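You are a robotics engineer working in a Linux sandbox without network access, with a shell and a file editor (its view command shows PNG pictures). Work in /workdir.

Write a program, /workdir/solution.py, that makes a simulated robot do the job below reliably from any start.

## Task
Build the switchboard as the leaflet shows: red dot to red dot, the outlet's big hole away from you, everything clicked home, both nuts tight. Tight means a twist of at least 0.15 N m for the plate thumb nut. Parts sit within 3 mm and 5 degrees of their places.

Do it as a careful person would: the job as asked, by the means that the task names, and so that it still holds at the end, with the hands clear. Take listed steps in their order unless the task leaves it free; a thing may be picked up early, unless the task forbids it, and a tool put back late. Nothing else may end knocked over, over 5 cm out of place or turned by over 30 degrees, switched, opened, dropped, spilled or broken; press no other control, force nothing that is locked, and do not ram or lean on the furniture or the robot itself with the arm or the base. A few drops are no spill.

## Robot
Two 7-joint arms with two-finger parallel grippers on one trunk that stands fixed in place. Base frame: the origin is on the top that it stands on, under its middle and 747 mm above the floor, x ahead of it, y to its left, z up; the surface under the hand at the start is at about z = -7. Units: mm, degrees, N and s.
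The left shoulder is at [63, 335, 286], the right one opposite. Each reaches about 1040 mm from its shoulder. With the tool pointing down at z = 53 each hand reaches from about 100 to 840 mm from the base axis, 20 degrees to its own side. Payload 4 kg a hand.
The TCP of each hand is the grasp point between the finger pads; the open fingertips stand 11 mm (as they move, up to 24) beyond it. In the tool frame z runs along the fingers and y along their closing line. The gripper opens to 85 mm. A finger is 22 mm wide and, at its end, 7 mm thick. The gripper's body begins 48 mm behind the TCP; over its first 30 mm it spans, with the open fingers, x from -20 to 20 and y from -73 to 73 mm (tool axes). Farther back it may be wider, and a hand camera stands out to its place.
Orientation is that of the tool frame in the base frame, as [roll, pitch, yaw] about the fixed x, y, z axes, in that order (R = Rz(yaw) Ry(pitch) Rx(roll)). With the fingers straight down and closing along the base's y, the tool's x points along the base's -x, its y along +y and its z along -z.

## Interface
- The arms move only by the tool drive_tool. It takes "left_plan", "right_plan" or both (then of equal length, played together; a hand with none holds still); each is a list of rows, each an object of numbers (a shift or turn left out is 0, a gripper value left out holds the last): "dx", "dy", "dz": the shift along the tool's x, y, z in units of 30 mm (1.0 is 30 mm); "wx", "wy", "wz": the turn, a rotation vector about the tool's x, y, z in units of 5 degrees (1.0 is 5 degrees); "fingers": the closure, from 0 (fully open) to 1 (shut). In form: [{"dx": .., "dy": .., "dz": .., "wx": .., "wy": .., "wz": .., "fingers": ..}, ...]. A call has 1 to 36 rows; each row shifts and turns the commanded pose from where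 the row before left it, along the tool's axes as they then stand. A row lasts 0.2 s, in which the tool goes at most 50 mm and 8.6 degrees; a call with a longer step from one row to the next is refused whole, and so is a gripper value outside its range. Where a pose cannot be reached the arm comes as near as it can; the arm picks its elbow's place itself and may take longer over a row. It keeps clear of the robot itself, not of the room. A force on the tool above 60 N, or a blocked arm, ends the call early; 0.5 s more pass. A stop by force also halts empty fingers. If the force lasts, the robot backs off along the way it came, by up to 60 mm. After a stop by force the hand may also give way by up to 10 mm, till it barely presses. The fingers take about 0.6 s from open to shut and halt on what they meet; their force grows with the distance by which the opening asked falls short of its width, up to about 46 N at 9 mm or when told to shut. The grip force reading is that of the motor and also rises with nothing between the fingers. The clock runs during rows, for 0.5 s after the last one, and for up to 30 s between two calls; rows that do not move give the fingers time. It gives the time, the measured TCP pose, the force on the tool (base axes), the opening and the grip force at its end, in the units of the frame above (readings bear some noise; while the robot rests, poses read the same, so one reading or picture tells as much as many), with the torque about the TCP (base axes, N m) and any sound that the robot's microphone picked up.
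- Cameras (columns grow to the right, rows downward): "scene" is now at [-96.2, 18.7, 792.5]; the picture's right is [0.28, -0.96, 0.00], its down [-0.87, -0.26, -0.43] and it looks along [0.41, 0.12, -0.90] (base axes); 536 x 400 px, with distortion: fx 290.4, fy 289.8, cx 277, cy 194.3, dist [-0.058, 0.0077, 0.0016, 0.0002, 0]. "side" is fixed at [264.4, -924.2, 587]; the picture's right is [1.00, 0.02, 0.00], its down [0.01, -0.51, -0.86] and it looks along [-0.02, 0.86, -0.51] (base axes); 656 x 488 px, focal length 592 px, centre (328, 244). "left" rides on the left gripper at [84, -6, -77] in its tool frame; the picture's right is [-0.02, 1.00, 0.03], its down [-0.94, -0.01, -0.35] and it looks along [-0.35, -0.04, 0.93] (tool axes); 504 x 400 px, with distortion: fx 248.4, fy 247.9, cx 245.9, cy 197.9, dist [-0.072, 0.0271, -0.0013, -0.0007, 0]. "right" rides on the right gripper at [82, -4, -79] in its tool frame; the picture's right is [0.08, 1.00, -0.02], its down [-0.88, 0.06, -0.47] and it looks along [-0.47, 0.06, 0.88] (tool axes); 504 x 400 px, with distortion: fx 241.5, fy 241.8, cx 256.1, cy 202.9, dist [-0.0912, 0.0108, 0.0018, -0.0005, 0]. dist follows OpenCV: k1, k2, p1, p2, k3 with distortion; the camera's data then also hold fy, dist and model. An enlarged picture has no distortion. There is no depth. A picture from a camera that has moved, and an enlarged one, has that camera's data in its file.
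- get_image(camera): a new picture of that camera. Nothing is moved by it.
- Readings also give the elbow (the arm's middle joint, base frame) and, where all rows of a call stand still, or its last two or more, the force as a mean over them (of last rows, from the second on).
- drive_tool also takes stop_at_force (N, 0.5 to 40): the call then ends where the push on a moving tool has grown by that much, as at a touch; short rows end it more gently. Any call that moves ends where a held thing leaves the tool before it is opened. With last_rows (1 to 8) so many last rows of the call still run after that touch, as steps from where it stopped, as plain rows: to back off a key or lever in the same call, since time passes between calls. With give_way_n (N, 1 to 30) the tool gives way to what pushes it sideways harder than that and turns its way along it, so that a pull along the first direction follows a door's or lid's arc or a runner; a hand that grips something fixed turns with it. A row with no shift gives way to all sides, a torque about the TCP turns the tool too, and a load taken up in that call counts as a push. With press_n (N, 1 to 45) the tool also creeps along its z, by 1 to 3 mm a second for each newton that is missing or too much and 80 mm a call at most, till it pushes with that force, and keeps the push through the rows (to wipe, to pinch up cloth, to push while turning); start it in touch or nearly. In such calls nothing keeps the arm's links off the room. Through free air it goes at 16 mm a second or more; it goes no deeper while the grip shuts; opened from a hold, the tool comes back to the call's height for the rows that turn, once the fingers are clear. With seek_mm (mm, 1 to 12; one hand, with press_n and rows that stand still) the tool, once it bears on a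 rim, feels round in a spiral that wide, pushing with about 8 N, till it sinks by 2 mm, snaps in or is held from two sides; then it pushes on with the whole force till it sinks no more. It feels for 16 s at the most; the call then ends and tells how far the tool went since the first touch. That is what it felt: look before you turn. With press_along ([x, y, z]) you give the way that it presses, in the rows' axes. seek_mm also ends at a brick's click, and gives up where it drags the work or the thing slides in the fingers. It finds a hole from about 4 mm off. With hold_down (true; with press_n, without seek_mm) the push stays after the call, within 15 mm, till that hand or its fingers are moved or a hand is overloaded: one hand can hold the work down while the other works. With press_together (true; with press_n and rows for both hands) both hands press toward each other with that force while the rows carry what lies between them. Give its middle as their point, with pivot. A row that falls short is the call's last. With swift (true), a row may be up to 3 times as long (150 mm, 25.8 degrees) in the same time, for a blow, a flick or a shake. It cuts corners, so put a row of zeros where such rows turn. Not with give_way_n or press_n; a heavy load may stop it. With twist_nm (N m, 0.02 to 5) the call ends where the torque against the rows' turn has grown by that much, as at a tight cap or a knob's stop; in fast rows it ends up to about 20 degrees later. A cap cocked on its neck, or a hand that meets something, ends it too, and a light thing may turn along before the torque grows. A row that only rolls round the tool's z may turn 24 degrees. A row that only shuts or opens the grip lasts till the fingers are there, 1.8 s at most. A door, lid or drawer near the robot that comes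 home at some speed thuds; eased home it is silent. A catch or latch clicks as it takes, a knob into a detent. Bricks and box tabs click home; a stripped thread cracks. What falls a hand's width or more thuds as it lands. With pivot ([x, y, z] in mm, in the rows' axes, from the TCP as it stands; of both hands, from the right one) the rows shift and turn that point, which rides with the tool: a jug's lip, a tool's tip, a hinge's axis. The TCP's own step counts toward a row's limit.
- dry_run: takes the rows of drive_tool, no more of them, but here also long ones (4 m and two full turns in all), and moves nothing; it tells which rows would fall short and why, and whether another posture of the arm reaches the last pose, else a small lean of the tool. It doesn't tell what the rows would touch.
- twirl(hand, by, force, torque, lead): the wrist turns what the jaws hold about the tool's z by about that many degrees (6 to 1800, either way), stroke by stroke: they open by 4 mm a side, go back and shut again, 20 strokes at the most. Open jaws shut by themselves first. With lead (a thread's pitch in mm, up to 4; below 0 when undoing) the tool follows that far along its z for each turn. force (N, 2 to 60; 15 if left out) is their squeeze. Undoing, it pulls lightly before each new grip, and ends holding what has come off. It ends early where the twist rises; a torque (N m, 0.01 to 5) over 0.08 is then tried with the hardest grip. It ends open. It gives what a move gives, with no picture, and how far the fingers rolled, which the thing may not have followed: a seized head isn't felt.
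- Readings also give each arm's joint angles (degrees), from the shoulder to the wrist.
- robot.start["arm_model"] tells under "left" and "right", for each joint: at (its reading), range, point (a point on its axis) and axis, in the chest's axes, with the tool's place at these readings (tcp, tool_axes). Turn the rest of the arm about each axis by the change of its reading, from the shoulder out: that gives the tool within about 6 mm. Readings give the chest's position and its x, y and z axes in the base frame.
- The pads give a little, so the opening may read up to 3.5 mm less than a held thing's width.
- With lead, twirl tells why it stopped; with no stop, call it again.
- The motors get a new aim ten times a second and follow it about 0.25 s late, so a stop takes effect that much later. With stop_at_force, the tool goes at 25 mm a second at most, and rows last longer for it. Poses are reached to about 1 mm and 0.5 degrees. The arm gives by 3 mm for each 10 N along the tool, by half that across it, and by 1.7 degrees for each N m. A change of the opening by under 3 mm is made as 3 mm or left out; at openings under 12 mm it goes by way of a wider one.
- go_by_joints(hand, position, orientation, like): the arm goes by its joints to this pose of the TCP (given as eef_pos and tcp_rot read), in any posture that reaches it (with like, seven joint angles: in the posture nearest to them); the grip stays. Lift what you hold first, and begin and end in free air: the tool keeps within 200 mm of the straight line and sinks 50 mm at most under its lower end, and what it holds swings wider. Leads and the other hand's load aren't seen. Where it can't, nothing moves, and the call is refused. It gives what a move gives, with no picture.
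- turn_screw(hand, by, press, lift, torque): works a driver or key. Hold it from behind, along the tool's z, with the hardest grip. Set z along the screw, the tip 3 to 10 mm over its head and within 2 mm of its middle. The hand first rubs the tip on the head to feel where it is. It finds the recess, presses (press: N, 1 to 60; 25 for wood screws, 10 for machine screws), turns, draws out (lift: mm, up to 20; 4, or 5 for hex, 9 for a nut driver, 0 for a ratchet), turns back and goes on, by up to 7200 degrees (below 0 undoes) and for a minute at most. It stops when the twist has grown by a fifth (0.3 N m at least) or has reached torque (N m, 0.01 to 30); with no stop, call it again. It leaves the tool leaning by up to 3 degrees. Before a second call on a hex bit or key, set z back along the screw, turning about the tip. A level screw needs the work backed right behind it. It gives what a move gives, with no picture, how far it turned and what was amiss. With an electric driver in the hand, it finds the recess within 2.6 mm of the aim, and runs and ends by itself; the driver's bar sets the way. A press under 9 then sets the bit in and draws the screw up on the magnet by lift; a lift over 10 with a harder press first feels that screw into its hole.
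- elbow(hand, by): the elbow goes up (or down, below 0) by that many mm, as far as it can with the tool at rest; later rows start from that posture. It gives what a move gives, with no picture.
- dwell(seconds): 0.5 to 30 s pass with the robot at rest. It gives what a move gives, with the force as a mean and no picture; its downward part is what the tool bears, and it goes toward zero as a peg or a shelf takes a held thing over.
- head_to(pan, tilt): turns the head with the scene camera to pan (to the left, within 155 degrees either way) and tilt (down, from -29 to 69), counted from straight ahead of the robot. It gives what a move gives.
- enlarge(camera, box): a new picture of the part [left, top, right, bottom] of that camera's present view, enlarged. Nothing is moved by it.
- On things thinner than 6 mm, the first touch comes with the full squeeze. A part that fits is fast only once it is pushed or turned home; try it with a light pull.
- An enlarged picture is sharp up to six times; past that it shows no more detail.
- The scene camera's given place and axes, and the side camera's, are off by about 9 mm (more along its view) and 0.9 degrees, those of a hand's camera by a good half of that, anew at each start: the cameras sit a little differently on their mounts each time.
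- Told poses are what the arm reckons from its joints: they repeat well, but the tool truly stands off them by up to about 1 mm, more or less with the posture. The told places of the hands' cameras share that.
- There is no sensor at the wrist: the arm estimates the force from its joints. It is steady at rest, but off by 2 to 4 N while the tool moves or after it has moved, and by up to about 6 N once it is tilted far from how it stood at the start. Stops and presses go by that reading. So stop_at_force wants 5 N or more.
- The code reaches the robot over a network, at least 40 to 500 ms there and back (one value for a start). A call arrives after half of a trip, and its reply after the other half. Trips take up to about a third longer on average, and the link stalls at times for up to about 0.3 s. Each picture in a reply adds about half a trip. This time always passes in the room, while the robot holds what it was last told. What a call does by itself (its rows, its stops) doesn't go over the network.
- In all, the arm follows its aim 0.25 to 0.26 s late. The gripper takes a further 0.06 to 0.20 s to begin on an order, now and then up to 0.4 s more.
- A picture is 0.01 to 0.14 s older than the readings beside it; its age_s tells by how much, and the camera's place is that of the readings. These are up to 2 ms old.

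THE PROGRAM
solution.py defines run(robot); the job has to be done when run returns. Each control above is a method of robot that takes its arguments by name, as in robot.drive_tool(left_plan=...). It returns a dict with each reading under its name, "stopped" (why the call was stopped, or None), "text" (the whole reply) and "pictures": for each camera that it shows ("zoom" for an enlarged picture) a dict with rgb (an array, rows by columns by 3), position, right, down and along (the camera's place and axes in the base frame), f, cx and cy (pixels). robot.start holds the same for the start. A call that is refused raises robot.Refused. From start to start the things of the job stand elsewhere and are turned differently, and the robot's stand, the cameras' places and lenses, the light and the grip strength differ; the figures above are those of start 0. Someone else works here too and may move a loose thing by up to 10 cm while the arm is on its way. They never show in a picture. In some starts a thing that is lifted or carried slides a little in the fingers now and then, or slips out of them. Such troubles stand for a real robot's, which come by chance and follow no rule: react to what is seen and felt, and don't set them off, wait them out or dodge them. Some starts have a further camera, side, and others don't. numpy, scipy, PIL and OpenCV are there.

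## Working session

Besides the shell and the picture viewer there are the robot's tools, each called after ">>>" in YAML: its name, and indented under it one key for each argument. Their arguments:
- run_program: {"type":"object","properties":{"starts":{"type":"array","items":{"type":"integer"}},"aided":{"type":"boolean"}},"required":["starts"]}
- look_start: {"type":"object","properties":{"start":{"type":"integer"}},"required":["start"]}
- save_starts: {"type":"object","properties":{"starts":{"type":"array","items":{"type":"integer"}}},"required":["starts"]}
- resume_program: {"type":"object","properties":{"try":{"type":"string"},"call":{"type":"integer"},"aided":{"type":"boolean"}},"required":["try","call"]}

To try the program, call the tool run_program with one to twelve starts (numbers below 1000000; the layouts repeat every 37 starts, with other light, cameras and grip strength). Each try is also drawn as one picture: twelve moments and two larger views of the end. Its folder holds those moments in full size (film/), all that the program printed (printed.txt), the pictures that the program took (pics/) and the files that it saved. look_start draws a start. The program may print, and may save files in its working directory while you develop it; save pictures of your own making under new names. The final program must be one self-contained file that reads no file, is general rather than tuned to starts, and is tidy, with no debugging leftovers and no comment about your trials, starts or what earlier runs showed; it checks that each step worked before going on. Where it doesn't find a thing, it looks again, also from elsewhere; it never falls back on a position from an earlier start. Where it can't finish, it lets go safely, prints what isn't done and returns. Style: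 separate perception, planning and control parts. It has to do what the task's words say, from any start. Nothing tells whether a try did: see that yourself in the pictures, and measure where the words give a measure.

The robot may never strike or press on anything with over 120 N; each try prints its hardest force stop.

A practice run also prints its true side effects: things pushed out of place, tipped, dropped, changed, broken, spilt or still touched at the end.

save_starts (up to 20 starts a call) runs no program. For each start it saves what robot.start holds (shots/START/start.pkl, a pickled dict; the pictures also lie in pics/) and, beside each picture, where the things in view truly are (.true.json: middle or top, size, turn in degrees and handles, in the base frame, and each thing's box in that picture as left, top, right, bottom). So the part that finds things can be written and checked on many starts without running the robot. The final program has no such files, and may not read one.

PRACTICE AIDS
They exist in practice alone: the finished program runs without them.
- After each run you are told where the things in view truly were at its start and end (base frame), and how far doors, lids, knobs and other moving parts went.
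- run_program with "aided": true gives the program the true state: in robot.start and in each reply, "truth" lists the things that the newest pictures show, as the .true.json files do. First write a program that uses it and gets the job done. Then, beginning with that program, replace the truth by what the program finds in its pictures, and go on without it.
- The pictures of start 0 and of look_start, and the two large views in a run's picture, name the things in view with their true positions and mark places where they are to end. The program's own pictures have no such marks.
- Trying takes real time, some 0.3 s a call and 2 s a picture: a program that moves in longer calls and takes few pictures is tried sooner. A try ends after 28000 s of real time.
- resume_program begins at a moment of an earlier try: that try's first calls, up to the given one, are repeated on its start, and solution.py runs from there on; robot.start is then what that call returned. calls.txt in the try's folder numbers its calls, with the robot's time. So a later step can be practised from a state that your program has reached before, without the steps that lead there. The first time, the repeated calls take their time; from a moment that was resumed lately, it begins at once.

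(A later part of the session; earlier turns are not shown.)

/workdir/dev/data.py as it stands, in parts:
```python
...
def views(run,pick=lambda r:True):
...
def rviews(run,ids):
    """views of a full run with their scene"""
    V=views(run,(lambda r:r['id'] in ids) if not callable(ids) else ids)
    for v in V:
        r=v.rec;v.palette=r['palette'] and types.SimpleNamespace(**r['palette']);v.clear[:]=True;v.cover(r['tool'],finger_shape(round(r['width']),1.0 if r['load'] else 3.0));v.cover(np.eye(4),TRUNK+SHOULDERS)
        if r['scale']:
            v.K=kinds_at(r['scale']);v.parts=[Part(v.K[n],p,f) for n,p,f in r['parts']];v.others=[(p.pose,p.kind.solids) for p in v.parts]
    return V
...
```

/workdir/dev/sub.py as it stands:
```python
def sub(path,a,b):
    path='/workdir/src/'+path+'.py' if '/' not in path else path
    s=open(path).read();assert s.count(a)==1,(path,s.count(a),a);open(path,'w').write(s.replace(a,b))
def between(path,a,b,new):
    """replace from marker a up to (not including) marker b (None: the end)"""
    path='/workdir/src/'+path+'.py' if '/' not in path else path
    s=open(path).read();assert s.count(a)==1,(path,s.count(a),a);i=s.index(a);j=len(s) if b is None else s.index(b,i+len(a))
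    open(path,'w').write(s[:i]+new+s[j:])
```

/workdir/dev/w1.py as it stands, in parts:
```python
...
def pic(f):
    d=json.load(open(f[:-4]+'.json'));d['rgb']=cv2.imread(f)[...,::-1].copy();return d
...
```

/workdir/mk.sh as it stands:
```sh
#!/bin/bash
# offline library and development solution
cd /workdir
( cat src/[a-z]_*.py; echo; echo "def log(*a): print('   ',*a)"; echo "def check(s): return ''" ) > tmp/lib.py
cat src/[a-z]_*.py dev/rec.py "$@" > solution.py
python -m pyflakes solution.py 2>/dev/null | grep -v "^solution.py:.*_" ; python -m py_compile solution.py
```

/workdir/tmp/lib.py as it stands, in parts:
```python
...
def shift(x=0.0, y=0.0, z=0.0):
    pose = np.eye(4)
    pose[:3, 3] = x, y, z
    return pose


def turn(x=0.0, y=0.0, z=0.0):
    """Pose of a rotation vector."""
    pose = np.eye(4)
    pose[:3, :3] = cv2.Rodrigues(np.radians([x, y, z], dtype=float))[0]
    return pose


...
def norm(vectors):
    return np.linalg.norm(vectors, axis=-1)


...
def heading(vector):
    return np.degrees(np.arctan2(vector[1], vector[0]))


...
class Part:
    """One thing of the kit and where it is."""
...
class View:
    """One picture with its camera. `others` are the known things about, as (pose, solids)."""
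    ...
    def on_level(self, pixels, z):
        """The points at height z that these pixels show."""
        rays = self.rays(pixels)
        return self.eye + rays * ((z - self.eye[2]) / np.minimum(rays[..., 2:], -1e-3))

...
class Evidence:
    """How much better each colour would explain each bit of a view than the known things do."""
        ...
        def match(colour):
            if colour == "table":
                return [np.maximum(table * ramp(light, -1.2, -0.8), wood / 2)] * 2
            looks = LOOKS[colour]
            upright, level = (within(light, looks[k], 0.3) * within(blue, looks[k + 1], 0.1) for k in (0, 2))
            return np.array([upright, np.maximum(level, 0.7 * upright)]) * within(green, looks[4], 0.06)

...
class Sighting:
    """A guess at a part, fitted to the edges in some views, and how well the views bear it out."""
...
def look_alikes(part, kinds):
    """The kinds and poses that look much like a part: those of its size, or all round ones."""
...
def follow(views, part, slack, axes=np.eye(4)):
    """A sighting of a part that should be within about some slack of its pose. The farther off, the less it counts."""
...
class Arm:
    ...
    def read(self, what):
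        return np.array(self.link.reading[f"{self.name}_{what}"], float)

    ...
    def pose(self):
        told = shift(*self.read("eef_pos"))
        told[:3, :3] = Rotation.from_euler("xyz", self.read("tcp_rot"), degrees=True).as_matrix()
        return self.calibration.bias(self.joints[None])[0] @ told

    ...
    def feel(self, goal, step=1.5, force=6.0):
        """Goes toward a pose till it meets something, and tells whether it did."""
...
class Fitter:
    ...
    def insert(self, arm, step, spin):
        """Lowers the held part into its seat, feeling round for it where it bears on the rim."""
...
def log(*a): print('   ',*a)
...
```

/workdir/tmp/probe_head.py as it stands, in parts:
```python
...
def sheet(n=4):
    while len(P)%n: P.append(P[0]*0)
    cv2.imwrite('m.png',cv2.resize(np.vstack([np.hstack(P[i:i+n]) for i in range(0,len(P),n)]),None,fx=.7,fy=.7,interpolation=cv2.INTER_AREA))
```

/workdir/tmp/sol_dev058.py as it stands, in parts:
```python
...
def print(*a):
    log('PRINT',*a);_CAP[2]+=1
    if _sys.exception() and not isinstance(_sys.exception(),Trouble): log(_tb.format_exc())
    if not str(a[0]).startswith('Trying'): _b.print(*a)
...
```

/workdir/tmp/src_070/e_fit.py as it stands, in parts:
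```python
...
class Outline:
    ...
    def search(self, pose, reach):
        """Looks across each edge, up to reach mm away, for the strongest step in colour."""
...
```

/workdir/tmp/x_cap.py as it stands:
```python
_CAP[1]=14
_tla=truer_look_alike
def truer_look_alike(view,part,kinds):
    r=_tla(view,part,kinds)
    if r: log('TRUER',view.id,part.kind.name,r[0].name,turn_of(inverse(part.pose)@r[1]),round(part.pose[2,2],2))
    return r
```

View /workdir/tmp/m.png

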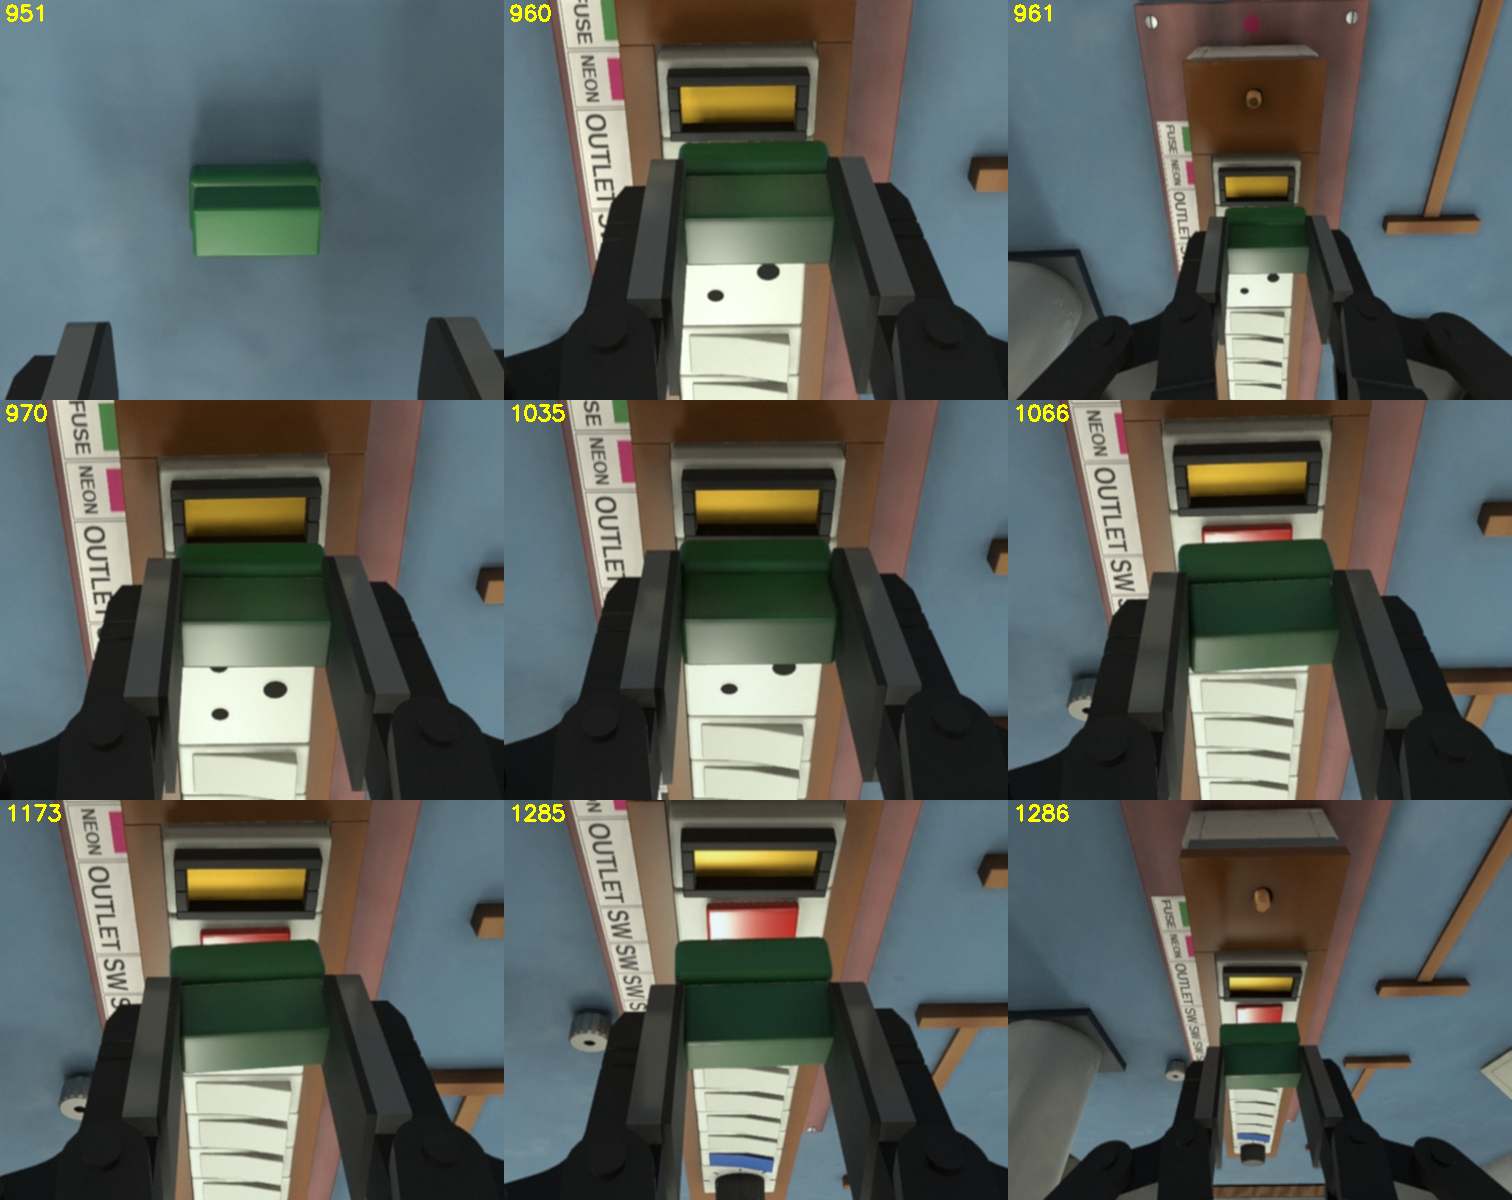

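```bash
cd /workdir && cat src/g_recognise.py; sed -n 130,190p src/b_solid.py
```

```text
# Logarithmic ranges: brightness against the table's and blueness, first on upright faces, which mirror
# the table, then on level ones, which in shadow look like upright ones; last the greenness.
LOOKS = {
    "white": ((-0.5, 3.0), (-0.15, 0.12), (0.3, 3.0), (-0.12, 0.1), (-0.03, 0.03)),
    "dark": ((-4.0, -0.85), (-0.1, 0.35), (-2.0, -0.35), (-0.1, 0.1), (-0.05, 0.06)),
    "glossy": ((-4.0, -0.5), (-0.1, 0.35), (-2.0, -0.05), (-0.1, 0.1), (-0.05, 0.05)),
    "hole": ((-4.0, -0.6), (-1.0, 0.4), (-4.0, -0.5), (-1.0, 0.4), (-0.2, 0.2)),
    "pocket": ((-4.0, -0.6), (-3.0, 0.2), (-4.0, 2.0), (-3.0, -0.2), (0.0, 1.0)),
    "steel": ((-0.8, 0.6), (-0.12, 0.3), (-0.3, 1.5), (-0.12, 0.08), (-0.04, 0.04)),
    "mirror": ((-0.9, 0.6), (-0.12, 0.4), (-0.6, 1.2), (-0.12, 0.2), (-0.06, 0.06)),
    "grey": ((-1.5, -0.4), (-0.15, 0.2), (-0.3, 0.4), (-0.07, 0.07), (-0.04, 0.04)),
    "cream": ((-0.7, 0.5), (-0.4, -0.12), (-0.2, 1.0), (-0.3, -0.08), (-0.02, 0.12)),
    "green": ((-2.0, 1.0), (0.0, 0.7), (-1.0, 1.0), (-0.1, 0.5), (0.16, 2.0)),
    "blue": ((-2.0, 1.0), (0.5, 3.0), (-1.0, 1.0), (0.5, 3.0), (-0.3, 0.16)),
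    "red": ((-2.0, 1.0), (-3.0, 0.0), (-1.0, 1.0), (-3.0, -0.2), (-2.0, -0.22)),
    "wood": ((-2.0, 0.0), (-1.2, -0.1), (-1.2, 0.4), (-1.3, -0.25), (-0.2, 0.12)),
    "brass": ((-2.0, 2.0), (-3.0, -0.4), (-1.0, 2.0), (-3.0, -0.3), (0.0, 1.0)),
    "print": ((-4.0, 3.0), (-3.0, 3.0), (-4.0, 3.0), (-3.0, 3.0), (-3.0, 3.0)),
}
COLOURS = np.array(sorted([*LOOKS, "table"]))


class Evidence:
    """How much better each colour would explain each bit of a view than the known things do."""

    STRIDE = 3

    def __init__(self, view):
        self.view = view
        coarse = np.s_[::self.STRIDE, ::self.STRIDE]
        colours = view.colours
        light, blue, green, table, wood = (layer[coarse].ravel() for layer in (
            colours.light, colours.blue, colours.green, colours.table, colours.wood))
        self.shape = view.clear[coarse].shape
        self.pixels = np.indices(self.shape)[::-1].reshape(2, -1).T * float(self.STRIDE)

        def within(values, limits, soft):
            return ramp(values, limits[0] - soft, limits[0]) * ramp(values, limits[1] + soft, limits[1])

        def match(colour):
            if colour == "table":
                return [np.maximum(table * ramp(light, -1.2, -0.8), wood / 2)] * 2
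            looks = LOOKS[colour]
            upright, level = (within(light, looks[k], 0.3) * within(blue, looks[k + 1], 0.1) for k in (0, 2))
            return np.array([upright, np.maximum(level, 0.7 * upright)]) * within(green, looks[4], 0.06)

        matches = np.array([match(colour) for colour in COLOURS])
        colour, self.distance, _ = first_hits(view, view.others, self.pixels)
        known = matches[COLOURS.searchsorted(colour), :, np.arange(len(colour))].max(axis=1)
        self.gains = (matches - np.maximum(known, 0.15)) * view.clear[coarse].ravel()

    def oddness(self, kinds):
        """A picture of how much each bit looks like a part of these kinds that isn't known yet."""
        colours = {solid.colour for kind in kinds for solid in kind.solids[:2]} - {"mirror"}
        odd = self.gains[COLOURS.searchsorted(list(colours))].max(axis=(0, 1)).reshape(self.shape)
        return np.kron(odd.clip(0), np.ones((self.STRIDE,) * 2, np.float32))[:self.view.size[1], :self.view.size[0]]

    def rough_scores(self, kind, poses, share):
        """The area that a part would explain at each pose, from a share of its specks."""
        points, normals, colours = (values[:int(share * len(values))] for values in kind.specks)
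        local = inverse(self.view.pose) @ poses
        seen = apply(local, points)
        cells = np.rint((seen[..., :2] / seen[..., 2:] * self.view.focal + self.view.centre) / self.STRIDE)
        inside = np.all((cells >= 0) & (cells < self.shape[::-1]), axis=-1)
        index = np.where(inside, cells @ [1, self.shape[1]], 0).astype(int)
        distance = np.sqrt(np.einsum("npi,npi->np", seen, seen))
        eyes = -np.einsum("ni,nij->nj", local[:, :3, 3], local[:, :3, :3])
        area = np.maximum(eyes @ normals.T - np.sum(points * normals, axis=1), 0) / distance
        level = poses[:, 2, :3] @ unit(normals).T > 0.75
        gain = self.gains[COLOURS.searchsorted(colours), level.astype(int), index]
        return np.sum(gain * area * (inside & (distance < self.distance[index] + 2)), axis=1) / share

    def score(self, kind, pose):
        """The area that a part at a pose explains, and the area that it shows."""
        colour, distance, normal = first_hits(self.view, [(pose, kind.solids)], self.pixels)
        shown = np.flatnonzero((distance < self.distance + 2) & self.view.shows(self.pixels))
        area = (self.STRIDE * self.view.depth(pose[:3, 3]) / self.view.focal[0]) ** 2
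        gain = self.gains[COLOURS.searchsorted(colour[shown]), (normal[shown, 2] > 0.75).astype(int), shown]
        return np.array([gain.sum(), len(shown)]) * area


class Sighting:
    """A guess at a part, fitted to the edges in some views, and how well the views bear it out."""

    def __init__(self, evidence, kind, pose, slack, axes=np.eye(4)):
        frame = axes.copy()
        frame[:3, 3] = apply(pose, kind.middle)
        fit = Fit([each.view for each in evidence], kind.solids, pose, slack, (2.5, 1.2, 0.8), frame)
        self.kind, self.pose, self.support = kind, fit.pose, fit.support
        score, area = sum(each.score(kind, fit.pose) for each in evidence)
        self.match = score / max(area, 100.0)
        self.merit = score * (0.3 + self.support)
        self.quality = self.support + max(self.match, 0)
        self.edges = fit.count * fit.support

    @property
    def sure(self):
        return self.match > 0.35 and self.support > 0.68

    @property
    def likely(self):
        return self.support > np.interp(self.match, (0, 0.2), (0.78, 0.58))


def climb(evidence, kind, seeds, spread, keep, axes=np.eye(4)):
    """Improves the best of some poses by chance steps of some spread along and about the axes.

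    Returns the best score and pose.
    """
    def scores_of(poses, share):
        chunks = np.array_split(poses, len(poses) // 120 + 1)
        return sum(np.concatenate([each.rough_scores(kind, chunk, share) for chunk in chunks]) for each in evidence)

    chance = np.random.default_rng(0)
    poses = seeds[np.argsort(-scores_of(seeds, 0.2))[:keep]]
    for size in np.geomspace(1, 0.15, 9):
        tries = max(24, 90 // len(poses))
        steps = chance.normal(size=(len(poses) * tries, 6)) * spread * size
        steps[::tries] = 0
        moved = np.repeat(poses @ shift(*kind.middle), tries, axis=0)
        moved[:, :3, :3] = turns(steps[:, 3:] @ axes[:3, :3].T)[:, :3, :3] @ moved[:, :3, :3]
        moved[:, :3, 3] += steps[:, :3] @ axes[:3, :3].T
        moved = moved @ shift(*-kind.middle)
        scores = scores_of(moved, 0.35 if size > 0.4 else 1.0).reshape(-1, tries)
        best = np.arange(len(poses)) * tries + scores.argmax(axis=1)
        poses = moved[best[np.argsort(-scores.max(axis=1))[:max(2, int(0.75 * len(poses)))]]]
    return scores.max(), poses[0]


def scattered(pose, kind, spread, count):
    """Poses strewn about one, up to some spread along and about its level axes."""
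    steps = np.random.default_rng(0).uniform(-1, 1, (count, 6)) * spread
    frame = shift(*apply(pose, kind.middle)) @ turn(z=heading(pose[:3, 0]))
    return frame @ turns(steps[:, 3:], steps[:, :3]) @ inverse(frame) @ pose


def lying_like(pose, kind):
    """The pose of a part that is turned like this one and lies on the origin."""
    centred = shift(*-apply(pose, kind.middle)) @ pose
    return shift(z=-apply(centred, kind.corners)[:, 2].min()) @ centred


def resting_poses(kind, point):
    """For each face that a part can lie on, poses turned every way about a point of its support."""
    faces = [np.eye(4), turn(x=90), turn(x=180)] + ([turn(y=90), turn(y=-90), turn(x=-90)] if kind.turns else [])
    places = turns([(0, 0, yaw) for yaw in range(0, 360, 20) for _ in range(5)],
                   point + np.tile([(0, 0, 0), (6, 0, 0), (-6, 0, 0), (0, 6, 0), (0, -6, 0)], (18, 1)))
    return [places @ lying_like(face, kind) for face in faces]


def look_alikes(part, kinds):
    """The kinds and poses that look much like a part: those of its size, or all round ones."""
    kind = part.kind
    if kind.in_row:
        changes = [turn(z=angle) for angle in range(0, 360, 90 if kind.size[0] > kind.size[1] else 180)]
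        return [(other, part.pose @ change) for other in kinds for change in changes
                if np.array_equal(other.grip_size, kind.grip_size)]
    return [(other, part.pose @ shift(*kind.middle) @ turn(y=angle) @ shift(*-other.middle))
            for other in kinds for angle in (0, 180) if other is kind or not (other.turns or kind.turns)]


def rough_guesses(evidence, kinds, point, anyhow):
    """Kinds and poses of parts that lie flat on a point, or lean there anyhow; those first whose colours fit best."""
    starts = sorted(((kind, seeds) for kind in kinds for seeds in resting_poses(kind, point)),
                    key=lambda start: -sum(each.rough_scores(*start, 0.2) for each in evidence).max())
    guesses = [(*climb(evidence, kind, seeds, (3.5, 3.5, 0.5, 0, 0, 10), 4), kind) for kind, seeds in starts[:16]]
    if anyhow:
        places = point + np.random.default_rng(0).uniform((-9, -9, -8), (9, 9, 30), (3000, 3))
        for kind in kinds:
            seeds = poses_of(Rotation.random(3000, 0), places) @ shift(*-kind.middle)
            guesses.append((*climb(evidence, kind, seeds, (3, 3, 3, 12, 12, 12), 50), kind))
    return [(kind, pose) for _, pose, kind in sorted(guesses, key=lambda guess: -guess[0])]


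def polished(sighting, refit, spread, tries):
    """A sighting with little support, bettered by fitting it anew from poses strewn about it."""
    kind = sighting.kind
    for step in np.random.default_rng(0).uniform(-1, 1, (tries, 6)) * spread:
        if sighting.support < 0.88:
            start = sighting.pose @ shift(*kind.middle + step[:3]) @ turn(*step[3:]) @ shift(*-kind.middle)
            sighting = max(sighting, refit(kind, start), key=lambda each: each.quality)
    return sighting


def recognise(views, kinds, wanted, point, anyhow=False):
    """The likeliest small part that lies flat on a point, or else leans there anyhow.

    A module whose face can't be made out is taken for one of the wanted kinds.
    """
    def sighting(kind, pose):
        tilt = 5 if anyhow or kind.turns else 0.1
        return Sighting(evidence, kind, pose, (3, 3, 1 + anyhow, tilt, tilt, 6))

    evidence = [Evidence(view) for view in views]
    best = max((sighting(*guess) for guess in rough_guesses(evidence, kinds, point, anyhow)[:6]),
               key=lambda each: each.merit)
    if best.kind.in_row:
        alike = look_alikes(polished(best, sighting, (3, 3, 3, 15, 15, 15), 40 * anyhow), kinds)
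        return sighting(*max(alike, key=lambda guess: sum(each.score(*guess)[0] + 25 * (guess[0] in wanted)
                                                          for each in evidence)))
    alike, foot = look_alikes(best, kinds), np.append(apply(best.pose, best.kind.middle)[:2], point[2])
    for kind in [kind for kind in kinds if not (kind.turns or best.kind.turns)]:
        upright, sideways, upended = resting_poses(kind, foot)
        alike += [(kind, pose) for pose in (upright[0], upended[0], *sideways[::5])]
    found = sorted((sighting(*guess) for guess in alike), key=lambda each: each.edges)
    unlike = {(each.kind, round(each.pose[2, 2])): each for each in found}.values()
    return max((polished(sighting(each.kind, each.pose), sighting, (4, 4, 4, 25, 25, 25), 40 * anyhow)
                for each in {*unlike, *found[-4:]}), key=lambda each: each.edges * (1 + 0.03 * each.pose[2, 2]))


def follow(views, part, slack, axes=np.eye(4)):
    """A sighting of a part that should be within about some slack of its pose. The farther off, the less it counts."""
    evidence = [Evidence(view) for view in views]
    sighting = Sighting(evidence, part.kind, part.pose, np.divide(slack, 5), axes)
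    if sighting.support > 0.85:
        return sighting
    _, pose = climb(evidence, part.kind, np.array([part.pose] * 4), np.array(slack), 4, axes)
    if part.kind.turns is None:
        pose = pose @ turn(z=-turn_of(inverse(part.pose) @ pose)[2])
    others = [Sighting(evidence, part.kind, start, slack, axes) for start in (part.pose, pose)]
    for other in others:
        moved = (apply(other.pose, part.kind.middle) - part.middle) @ axes[:3, :3]
        other.quality -= min(0.05 + 0.02 * norm(moved / np.maximum(slack[:3], 1)) ** 2, 0.45)
    return max(sighting, *others, key=lambda each: each.quality)


def follow_down(views, part, depth, slack, axes=np.eye(4)):
    """The best sighting of a part that may have sunk straight down by up to some depth."""
    sightings = []
    for z in np.linspace(0, depth, int(depth / (1.5 * slack[2])) + 2):
        sightings.append(follow(views, Part(part.kind, shift(z=-z) @ part.pose), slack, axes))
        if sightings[-1].support > 0.84:
            break
    return max(sightings, key=lambda each: each.quality)


def rocker_contrast(view, kind, pose):
    """How much an upright rocker's flank differs from its top near the end that should stand out."""
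    toward = unit(apply(inverse(pose), view.eye))
    points = [[(np.sign(toward[0]) * x, y, HEAD + z) for y in range(9, 15)] for x, z in ((8.8, 2.3), (7.6, 4.0))]
    pixels = view.project(apply(pose, np.multiply(points, kind.scale)))
    flank, top = view.sample(view.colours.light, pixels).mean(axis=1)
    seen = abs(toward[0]) > 0.2 and abs(toward[1]) < 0.3 and pose[2, 2] > 0.95 and view.shows(pixels).all()
    return abs(top - flank) if seen else np.nan


def truer_look_alike(view, part, kinds):
    """The true kind and pose of a module that a view shows to be another than thought, or the other way round.

    Only a face that looks up is lit well enough to tell the kind from one view.
    """
    evidence, kind = Evidence(view), part.kind
    kinds = kinds if part.pose[2, 2] > 0.9 else [kind]
    best = max(look_alikes(part, kinds), key=lambda guess: evidence.score(*guess)[0])
    if evidence.score(*best)[0] > evidence.score(kind, part.pose)[0] + 70:
        return best
    weight = 300 if kind.name == "switch" else 0
    as_thought, turned_round = (evidence.score(kind, pose)[0] + weight * rocker_contrast(view, kind, pose)
                                for pose in (part.pose, part.pose @ turn(z=180)))
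    if kind.name in ("switch", "bell push") and turned_round > as_thought + 15:
        return kind, part.pose @ turn(z=180)
    return None


def measure_box(views, pose):
    """The support, the box's pose and the kit's scale, from close views of the box's ends."""
    evidence, found = [Evidence(view) for view in views], []
    for scale in np.arange(0.9, 1.12, 0.03):
        kind = make_kinds(scale)["box"]
        seeds = scattered(shift(z=(scale - 1) * BOX_HEIGHT) @ pose, kind, (20, 10, 3, 0, 0, 2), 300)
        _, start = climb(evidence, kind, seeds, (4, 2, 1, 0, 0, 0.5), 4)
        fit = Fit(views, kind.solids, start, (4, 4, 3, 0, 0, 1), (5, 3, 1.5, 0.8), start, 0.03)
        found.append((fit.support, fit.pose, scale * fit.scale))
    return max(found, key=lambda each: each[0])


def settled(poses, kind, heights):
    """Level poses of a long part, each lowered and tilted till it rests on a plan of heights."""
    under = np.array(list(itertools.product(np.linspace(-0.5, 0.5, 33), np.linspace(-0.5, 0.5, 4), [0]))) * kind.size
    tilts = turns(list(itertools.product(range(-36, 37, 6), range(-14, 15, 2), [0])))
    floor = Plan.at(heights, apply(poses, under))
    lifts = np.array([np.max(floor - rise, axis=1) for rise in apply(tilts, under)[..., 2].astype(np.float32)])
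    poses = poses @ tilts[lifts.argmin(axis=0)]
    poses[:, 2, 3] = lifts.min(axis=0)
    return poses


def find_long_part(views, part, heights):
    """The likeliest pose of the grid or the plate, which has been moved or has fallen from where it was."""
    evidence, kind = [Evidence(view) for view in views], part.kind
    level = shift(*part.middle) @ turn(z=heading(part.pose[:3, 0]))
    seeds = [settled(scattered(level, kind, (110, 140, 0, 0, 0, yaw), 5000), kind, heights) for yaw in (25, 90)]
    seeds.append(scattered(shift(z=-25) @ part.pose, kind, (25, 35, 35, 30, 10, 10), 3000))
    return climb(evidence, kind, np.vstack(seeds), (8, 5, 4, 8, 2, 2), 40, level)[1]


def measure_long_part(views, part):
    """A sighting of the grid or the plate from close views of its ends."""
    def sighting(kind, pose):
        return Sighting(evidence, kind, pose, (3, 3, 3, 5, 1, 1), pose)

    evidence, kind = [Evidence(view) for view in views], part.kind
    seeds = scattered(part.pose, kind, (6, 5, 7, 14, 1, 1.5), 800)
    _, pose = climb(evidence, kind, seeds, (2, 2, 2, 4, 0.7, 0.7), 8, part.pose)
    best = polished(sighting(kind, pose), sighting, (2, 3, 4, 4, 0.7, 0.5), 16)
    if kind.name not in DOT_X:
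        return best
    return max((sighting(kind, red_dot_first(views, Part(kind, best.pose @ turn(z=angle)))) for angle in (0, 180)),
               key=lambda each: each.quality)
    """A sort of part. Its z points up when it is fitted, and its origin lies on its seat.

    grip: the block by which it is held. lowest: how far down the fingertips may be as it is fitted.
    entry: how far it sinks into its place. turns: the turns about z that leave it the same; None if round.
    rails: blocks beside a window, by which it can be lifted out of a tight place.
    """

    def __init__(self, name, scale, solids, grip, lowest, entry, turns, rails=()):
        self.name, self.scale, self.lowest, self.entry, self.turns = name, scale, lowest, entry * scale, turns
        self.solids = [solid.scaled(scale) for solid in solids]
        self.corners = np.vstack([solid.corners for solid in self.solids])
        self.middle = (self.corners.min(axis=0) + self.corners.max(axis=0)) / 2
        self.size = np.ptp(self.corners, axis=0)
        (self.grip_middle, self.grip_size), *self.rails = (
            (hold.corners.mean(axis=0) * scale, np.ptp(hold.corners, axis=0) * scale) for hold in (grip, *rails))
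        self.long = self.size[0] > 200
        self.entered = 5.0 if self.long else self.entry - 2.0
        self.in_row = any(name == module for module, _ in ROW)

    def skin(self):
        return skin(self.solids, 9.0)

    def specks(self):
        """Points strewn evenly over the outside: places, normals times area, and colours."""
        faces = [(solid.corners[corners], plane[:3], solid.colour) for solid in self.solids
                 for hull in [ConvexHull(solid.corners)] for corners, plane in zip(hull.simplices, hull.equations)]
        triangles, normals, colours = map(np.array, zip(*faces))
        sides = triangles[:, 1:] - triangles[:, :1]
        areas = np.cumsum(norm(np.cross(sides[:, 0], sides[:, 1])) / 2)
        count = 3000 if self.long else 800
        draws = np.outer(np.arange(1, count + 1), [0.8191725, 0.6710436, 0.5497005]) % 1
        face = np.searchsorted(areas, draws[:, 0] * areas[-1])
        shares = np.where(draws[:, 1:].sum(axis=1, keepdims=True) > 1, 1 - draws[:, 1:], draws[:, 1:])
        points = triangles[face, 0] + np.einsum("ni,nij->nj", shares, sides[face])
        outside = np.all([np.any((points + 0.04 * normals[face]) @ solid.planes[:, :3].T + solid.planes[:, 3] > 0, 1)
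                          for solid in self.solids], axis=0)
        return points[outside], normals[face][outside] * areas[-1] / count, colours[face][outside]


class Part:
    """One thing of the kit and where it is."""

    def __init__(self, kind, pose, fitted=False):
        self.kind, self.pose, self.fitted = kind, pose, fitted

    @property
    def middle(self):
        return apply(self.pose, self.kind.middle)

    @property
    def corners(self):
        return apply(self.pose, self.kind.corners)

    def overlap(self, other):
        """The share of this part's outside that would lie well within another part."""
        points = apply(inverse(other.pose) @ self.pose, self.kind.specks[0])
        return np.mean(np.any([np.all(points @ solid.planes[:, :3].T + solid.planes[:, 3] < -2.5, axis=1)
                               for solid in other.kind.solids], axis=0))
```

```bash
cd /workdir && export OMP_NUM_THREADS=1 && cat > dev/w9.py <<'E'
from w1 import *
import os
ims=[]
for f in sorted(glob.glob('/workdir/runs/070_start34/pics/*_zoom.png'),key=lambda f:int(os.path.basename(f).split('_')[0])):
    v=View(pic(f));c=v.on_level(v.size/2,0)
    if norm(c[:2]-[466,-585])<30 and v.focal[0]>600:
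        i=os.path.basename(f).split('_')[0];print(i,v.eye,c);im=cv2.resize(v.rgb[...,::-1],(504,400),interpolation=cv2.INTER_AREA);cv2.putText(im,i,(5,20),0,0.7,(0,255,255),2);ims.append(im)
sheet(ims,3)
E
python dev/w9.py; ls -d runs/*/views.pkl | wc -l; ls runs/*/v0*.png | cut -d/ -f2 | sort -u | wc -l
```

```text
229 [ 435.  -623.   314.1] [ 465.54 -582.21    0.  ]
232 [ 382.4 -756.3  165.8] [ 465.08 -573.8     0.  ]
935 [ 446.  -465.6   96.2] [ 471.99 -586.59    0.  ]
133
126
```

View /workdir/tmp/m.png

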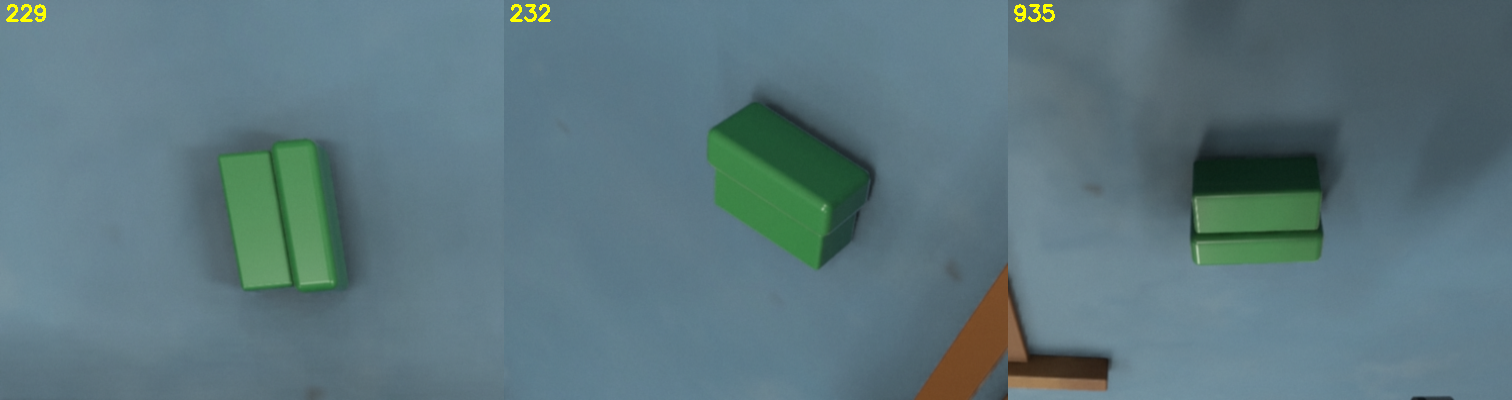

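```bash
cd /workdir && export OMP_NUM_THREADS=1 && cat src/e_fit.py | sed -n 1,140p; cat > dev/w10.py <<'E'
from data import *
import glob,os,re
out=[]
for d in sorted(glob.glob('/workdir/runs/0[4-7]*/views.pkl')):
    run=d.split('/')[-2];txt=open(f'/workdir/runs/{run}/out.txt').read().split('\n');name=None;ids={}
    for l in txt:
        m=re.search(r'ADVANCE (\w+)',l)
        if m: name=m[1]
        m=re.match(r'\[\d+ c(\d+)\] confirm .* T \[',l)
        if m and name in('carrier','cap','nut'): ids[int(m[1])]=name
    try: V=rviews(run,set(ids))
    except Exception as e: continue
    for v in V:
        part=min((p for p in v.parts if p.kind.name==ids[v.id]),key=lambda p:norm(p.middle-v.rec['args'][0]));k=part.kind
        v.others=[(p.pose,p.kind.solids) for p in v.parts if p is not part]
        ax=turn(z=heading(part.pose[:3,0]))
        s=follow([v],part,(4,4,0,4,4,8),ax)
        if not s.likely: continue
        ev=[Evidence(v)];t=5 if k.turns else 0.1
        a,b=(Sighting(ev,*g,(3,3,0.5,t,t,6)) for g in look_alikes(Part(k,s.pose),[k]))
        out.append((run,v.id,k.name,round(part.pose[2,2]),s.support,a.support,b.support,a.edges,b.edges,a.match,b.match))
pickle.dump(out,open('/workdir/tmp/flip.pkl','wb'))
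for n in('carrier','cap','nut'):
  for up in(1,0,-1):
    R=np.array([o[4:] for o in out if o[2]==n and o[3]==up])
    if len(R): print(n,up,len(R),'sup',np.percentile(R[:,1],[0,5,50]),'flipped',np.percentile(R[:,2],[50,95,100]),'dsup',np.percentile(R[:,1]-R[:,2],[0,5,25,50]),'edge ratio',np.percentile(R[:,3]/R[:,4],[0,5,25,50]))
print([(o[:4],round(o[7]/o[8],2),round(o[5]-o[6],2)) for o in out if o[7]<o[8]*1.0])
E
time python dev/w10.py
```

```text
def first_hits(view, scene, pixels):
    """Colour, distance and face normal of what a scene of (pose, solids) shows at these pixels."""
    rays = view.rays(pixels)
    colour = np.full(len(rays), "table", dtype="U8")
    distance, normal = np.full(len(rays), np.inf), np.zeros_like(rays)
    for pose, solids in scene:
        eye, local = apply(inverse(pose), view.eye), rays @ pose[:3, :3]
        for solid in solids:
            corners = view.project(apply(pose, solid.corners))
            near = np.flatnonzero(np.all((pixels >= corners.min(axis=0)) & (pixels <= corners.max(axis=0)), axis=1))
            if len(near):
                reach, face = solid.hit(eye, local[near])
                nearer = reach < distance[near]
                hits = near[nearer]
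                colour[hits], distance[hits], normal[hits] = solid.colour, reach[nearer], face[nearer] @ pose[:3, :3].T
    return colour, distance, normal


class Outline:
    """Points along the edges that a shape shows in a view, and where the picture has them.

    Each of `rows` holds a point of the shape, the edge's normal in the picture, its fillet and its solid's number.
    """

    SPACING = 7.0

    def __init__(self, view, pose, solids):
        self.view = view
        rows = []
        for index, solid in enumerate(solids):
            world = apply(pose, solid.core)
            pixels, depths = view.project(world), view.depth(world)
            if depths.min() < 5:
                continue
            hull = cv2.convexHull(pixels.astype(np.float32), returnPoints=False)[:, 0]
            edges = {tuple(sorted(pair)) for pair in zip(hull, np.roll(hull, 1))} | set(solid.creases)
            for a, b in edges:
                count = min(int(norm(pixels[b] - pixels[a]) / self.SPACING + 0.75), 400)
                share = (np.arange(count) + 0.5) / max(count, 1)
                share = share * depths[a] / (share * depths[a] + (1 - share) * depths[b])
                normal = unit((pixels[b] - pixels[a])[::-1] * [1, -1])
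                normal *= 1 if normal @ (pixels[a] - pixels.mean(axis=0)) >= 0 else -1
                points = solid.core[a] + share[:, None] * (solid.core[b] - solid.core[a])
                rows.append(np.column_stack([points, np.tile([*normal, solid.fillet, index], (count, 1))]))
        self.rows = np.vstack(rows) if rows else np.zeros((0, 7))
        self.keep(view.shows(self.pixels(pose), 4))
        self.keep(self._visible(pose, solids))
        self.found = self.pixels(pose)
        self.weight = np.zeros(len(self.rows))

    def keep(self, which):
        self.rows = self.rows[which]

    def pixel_size(self, pose, scale=1.0):
        return self.view.depth(apply(pose, self.rows[:, :3] * scale)) / self.view.focal[0]

    def pixels(self, pose, scale=1.0):
        rounding = self.rows[:, 5] * scale / self.pixel_size(pose, scale)
        return self.view.project(apply(pose, self.rows[:, :3] * scale)) + self.rows[:, 3:5] * rounding[:, None]

    def _visible(self, pose, solids):
        """Edges that nothing hides and that part two colours or two differently lit faces."""
        scene = [(pose, solids)] + self.view.others
        pixels, normals = self.pixels(pose), self.rows[:, 3:5]
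        own = norm(apply(pose, self.rows[:, :3]) - self.view.eye)
        own_colour = np.array([solid.colour for solid in solids])[self.rows[:, 6].astype(int)]
        inside = 1.5 + 1.8 * (own_colour == "mirror") / self.pixel_size(pose)
        beyond = 1.5 + 0.45 * self.rows[:, 5] / self.pixel_size(pose)
        colour, distance, face = (np.split(values, 2) for values in first_hits(
            self.view, scene, np.vstack([pixels - inside[:, None] * normals, pixels + beyond[:, None] * normals])))
        sharp = np.array([bool(solid.creases) for solid in solids])[self.rows[:, 6].astype(int)]
        unhidden = (colour[0] == own_colour) & (np.maximum(*distance) > own - 2.5)
        return unhidden & ((colour[0] != colour[1]) | (sharp & (np.sum(face[0] * face[1], axis=1) < 0.5)))

    def search(self, pose, reach):
        """Looks across each edge, up to reach mm away, for the strongest step in colour."""
        if not len(self.rows):
            return
        pixels, normals = self.pixels(pose), self.rows[:, 3:5]
        span = int(max(reach / np.median(self.pixel_size(pose)), 3.0)) + 2
        offsets = np.arange(-span, span + 1.0)
        across = pixels[:, None] + normals[:, None] * offsets[:, None]
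        along = (normals[:, ::-1] * [1, -1])[:, None]
        profile = np.mean([self.view.sample(self.view.opponent, across + k * along) for k in (-3, -1, 1, 3)], axis=0)
        step = norm(profile[:, 2:] - profile[:, :-2])
        contrast = step / np.sqrt(profile[:, 1:-1, 0] + 20)
        peak = (step[:, 1:-1] >= step[:, :-2]) & (step[:, 1:-1] >= step[:, 2:])
        merit = peak * np.minimum(contrast[:, 1:-1], 1.5) * (1 - 0.6 * (offsets[2:-2] / span) ** 2)
        rows, best = np.arange(len(step)), merit.argmax(axis=1) + 1
        fine = peak_offset(step[rows, best - 1], step[rows, best], step[rows, best + 1])
        self.found = pixels + normals * (offsets[best + 1] + fine)[:, None]
        self.weight = np.clip((merit.max(axis=1) - 0.2) / 0.6, 0, 1)

    def errors(self, pose, scale=1.0):
        """Distance in mm of each edge point from where it was found."""
        across = np.sum((self.pixels(pose, scale) - self.found) * self.rows[:, 3:5], axis=1)
        return across * self.pixel_size(pose, scale)


class Fit:
    """A pose fitted to pictures; `support` is the share of the edges that they confirm."""

    def __init__(self, views, solids, pose, slack, reaches=(3.0, 1.5, 0.8), frame=None, scale_slack=0.0):
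        """slack: how far (mm, degrees) the pose may shift along and turn about the axes of frame."""
        frame = shift(*pose[:3, 3]) if frame is None else frame
        within = inverse(frame) @ pose
        slack = np.append(slack, scale_slack)
        free = np.flatnonzero(slack)
        values = np.zeros(7)

        def pose_of(v):
            return frame @ shift(*v[:3]) @ turn(*v[3:6]) @ within

        def errors(v):
            return np.concatenate([o.errors(pose_of(v), (1 + v[6]) / drawn) for o in outlines])

        for reach in reaches:
            drawn = 1 + values[6]
            shape = [solid.scaled(drawn) for solid in solids] if values[6] else solids
            outlines = [Outline(view, pose_of(values), shape) for view in views]
            for outline in outlines:
                outline.search(pose_of(values), reach)
            weight = np.concatenate([outline.weight for outline in outlines])
            size = np.concatenate([outline.pixel_size(pose_of(values)) for outline in outlines])
            start, error = values.copy(), errors(values)
            jacobian = np.column_stack([(errors(values + 1e-3 * np.eye(7)[i]) - error) / 1e-3 for i in free])
            for tolerance in np.geomspace(reach / 2, reach / 5, 8):
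                left = error + jacobian @ (values - start)[free]
                trust = weight / (1 + (left / np.maximum(tolerance, 0.7 * size)) ** 2) ** 2 / (0.5 + 2 * size) ** 2
                normal = jacobian.T @ (jacobian * trust[:, None]) + np.diag(slack[free] ** -2.0)
                values[free] -= np.linalg.solve(normal, jacobian.T @ (trust * left) + values[free] / slack[free] ** 2)
        self.pose, self.scale = pose_of(values), 1 + values[6]
        confirmed = (np.abs(errors(values)) < 0.25 + 1.2 * size) & (weight > 0.15)
        self.count = int(confirmed.sum())
        self.support = self.count / max(len(confirmed), 20)
carrier 1 62 sup [0.95 0.98 1.  ] flipped [0.8  0.91 0.94] dsup [0.04 0.08 0.14 0.2 ] edge ratio [0.96 1.   1.2  1.41]
carrier 0 101 sup [0.72 0.78 1.  ] flipped [0.73 0.81 0.86] dsup [-0.06  0.15  0.22  0.26] edge ratio [0.85 1.38 1.52 1.63]
carrier -1 3 sup [0.97 0.97 0.98] flipped [0.76 0.78 0.78] dsup [0.21 0.21 0.21 0.22] edge ratio [1.81 1.82 1.86 1.9 ]
cap 1 57 sup [0.8  0.87 1.  ] flipped [0.62 0.66 0.69] dsup [0.17 0.27 0.33 0.36] edge ratio [1.13 1.48 1.59 1.75]
cap 0 4 sup [0.98 0.98 1.  ] flipped [0.53 0.57 0.58] dsup [0.42 0.43 0.45 0.46] edge ratio [2.13 2.18 2.36 2.54]
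cap -1 4 sup [0.94 0.94 0.96] flipped [0.67 0.68 0.68] dsup [0.27 0.27 0.28 0.29] edge ratio [2.71 2.73 2.79 2.84]
nut 1 125 sup [0.82 0.87 0.95] flipped [0.48 0.59 0.63] dsup [0.26 0.33 0.41 0.46] edge ratio [2.1  2.61 3.29 3.91]
nut 0 20 sup [0.81 0.86 0.96] flipped [0.41 0.8  0.81] dsup [0.17 0.19 0.24 0.54] edge ratio [1.52 1.53 1.79 5.63]
nut -1 1 sup [0.88 0.88 0.88] flipped [0.78 0.78 0.78] dsup [0.1 0.1 0.1 0.1] edge ratio [1.22 1.22 1.22 1.22]
[(('043_start80', 1154, 'carrier', 0), 0.85, -0.06), (('043_start80', 1256, 'carrier', 1), 0.96, 0.07), (('043_start81', 1135, 'carrier', 1), 0.96, 0.04), (('044_start85', 825, 'carrier', 1), 0.99, 0.08), (('058_start62', 891, 'carrier', 1), 0.99, 0.08)]
real	0m48.316s
user	0m46.849s
sys	0m0.295s
```

```bash
cd /workdir && export OMP_NUM_THREADS=1 && python - <<'E'
import sys; sys.path.insert(0,'dev')
from sub import sub,between
sub('g_recognise','''    """The true kind and pose of a module that a view shows to be another than thought, or the other way round.

    Only a face that looks up is lit well enough to tell the kind from one view.
    """
    evidence, kind = Evidence(view), part.kind
''','''    """The true kind and pose of a small part that a view shows to be another than thought, or the other way round.

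    Only a module's face that looks up is lit well enough to tell its kind from one view.
    """
    evidence, kind = Evidence(view), part.kind
    if not kind.in_row:
        slack = (3, 3, 0.5, 5, 5, 6) if kind.turns else (3, 3, 0.5, 0.1, 0.1, 6)
        as_thought, upended = (Sighting([evidence], *guess, slack) for guess in look_alikes(part, [kind]))
        return (kind, upended.pose) if upended.support > max(as_thought.support + 0.08, 0.88) else None
''')
sub('r_handle','truer = part.kind.in_row and truer_look_alike','truer = not part.kind.long and truer_look_alike')
sub('r_handle','''        arm.feel(shift(z=-3) @ goal, 1.0)
        log('laid\'''','''        if arm.feel(shift(z=-3) @ goal, 1.0) and arm.aim[2, 3] > goal[2, 3] + 3:
            arm.feel(shift(z=-3) @ goal, 1.0, 8)  # so early a touch may be noise in the force reading
        log('laid\'''')
E
./mk.sh tmp/x_cap.py; cat > dev/w11.py <<'E'
from data import *
import glob,os,re,collections
C=collections.Counter()
for d in sorted(glob.glob('/workdir/runs/0[4-7]*/views.pkl')):
    run=d.split('/')[-2];txt=open(f'/workdir/runs/{run}/out.txt').read().split('\n');name=None;ids={}
    for l in txt:
        m=re.search(r'ADVANCE (\w+)',l)
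        if m: name=m[1]
        m=re.match(r'\[\d+ c(\d+)\] confirm ',l)
        if m and name in('carrier','cap','nut'): ids[int(m[1])]=name
    try: V=rviews(run,set(ids))
    except Exception as e: continue
    for v in V:
        part=min((p for p in v.parts if p.kind.name==ids[v.id]),key=lambda p:norm(p.middle-v.rec['args'][0]));k=part.kind
        v.others=[(p.pose,p.kind.solids) for p in v.parts if p is not part]
        s=follow([v],part,(4,4,0,4,4,8),turn(z=heading(part.pose[:3,0])))
        if not s.likely: continue
        key=(k.name,round(part.pose[2,2]));C[key,'n']+=1
        if truer_look_alike(v,Part(k,s.pose),[k]): C[key,'alarm']+=1;print(run,v.id,key)
        w=Part(*look_alikes(Part(k,s.pose),[k])[1]);s=follow([v],w,(4,4,0,4,4,8),turn(z=heading(w.pose[:3,0])))
        C[key,'lost' if not s.likely else 'caught' if truer_look_alike(v,Part(k,s.pose),[k]) else 'missed']+=1
for k in sorted(C): print(k,C[k])
E
python dev/w11.py
```

```text
(('cap', -1), 'caught') 2
(('cap', -1), 'missed') 5
(('cap', -1), 'n') 7
(('cap', 0), 'caught') 2
(('cap', 0), 'lost') 3
(('cap', 0), 'n') 5
(('cap', 1), 'caught') 44
(('cap', 1), 'lost') 11
(('cap', 1), 'missed') 3
(('cap', 1), 'n') 58
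(('carrier', -1), 'caught') 4
(('carrier', -1), 'lost') 1
(('carrier', -1), 'missed') 1
(('carrier', -1), 'n') 6
(('carrier', 0), 'caught') 56
(('carrier', 0), 'lost') 1
(('carrier', 0), 'missed') 44
(('carrier', 0), 'n') 101
(('carrier', 1), 'caught') 47
(('carrier', 1), 'lost') 1
(('carrier', 1), 'missed') 15
(('carrier', 1), 'n') 63
(('nut', -1), 'caught') 1
(('nut', -1), 'missed') 3
(('nut', -1), 'n') 4
(('nut', 0), 'caught') 6
(('nut', 0), 'lost') 9
(('nut', 0), 'missed') 6
(('nut', 0), 'n') 21
(('nut', 1), 'caught') 10
(('nut', 1), 'lost') 109
(('nut', 1), 'missed') 10
(('nut', 1), 'n') 129
```

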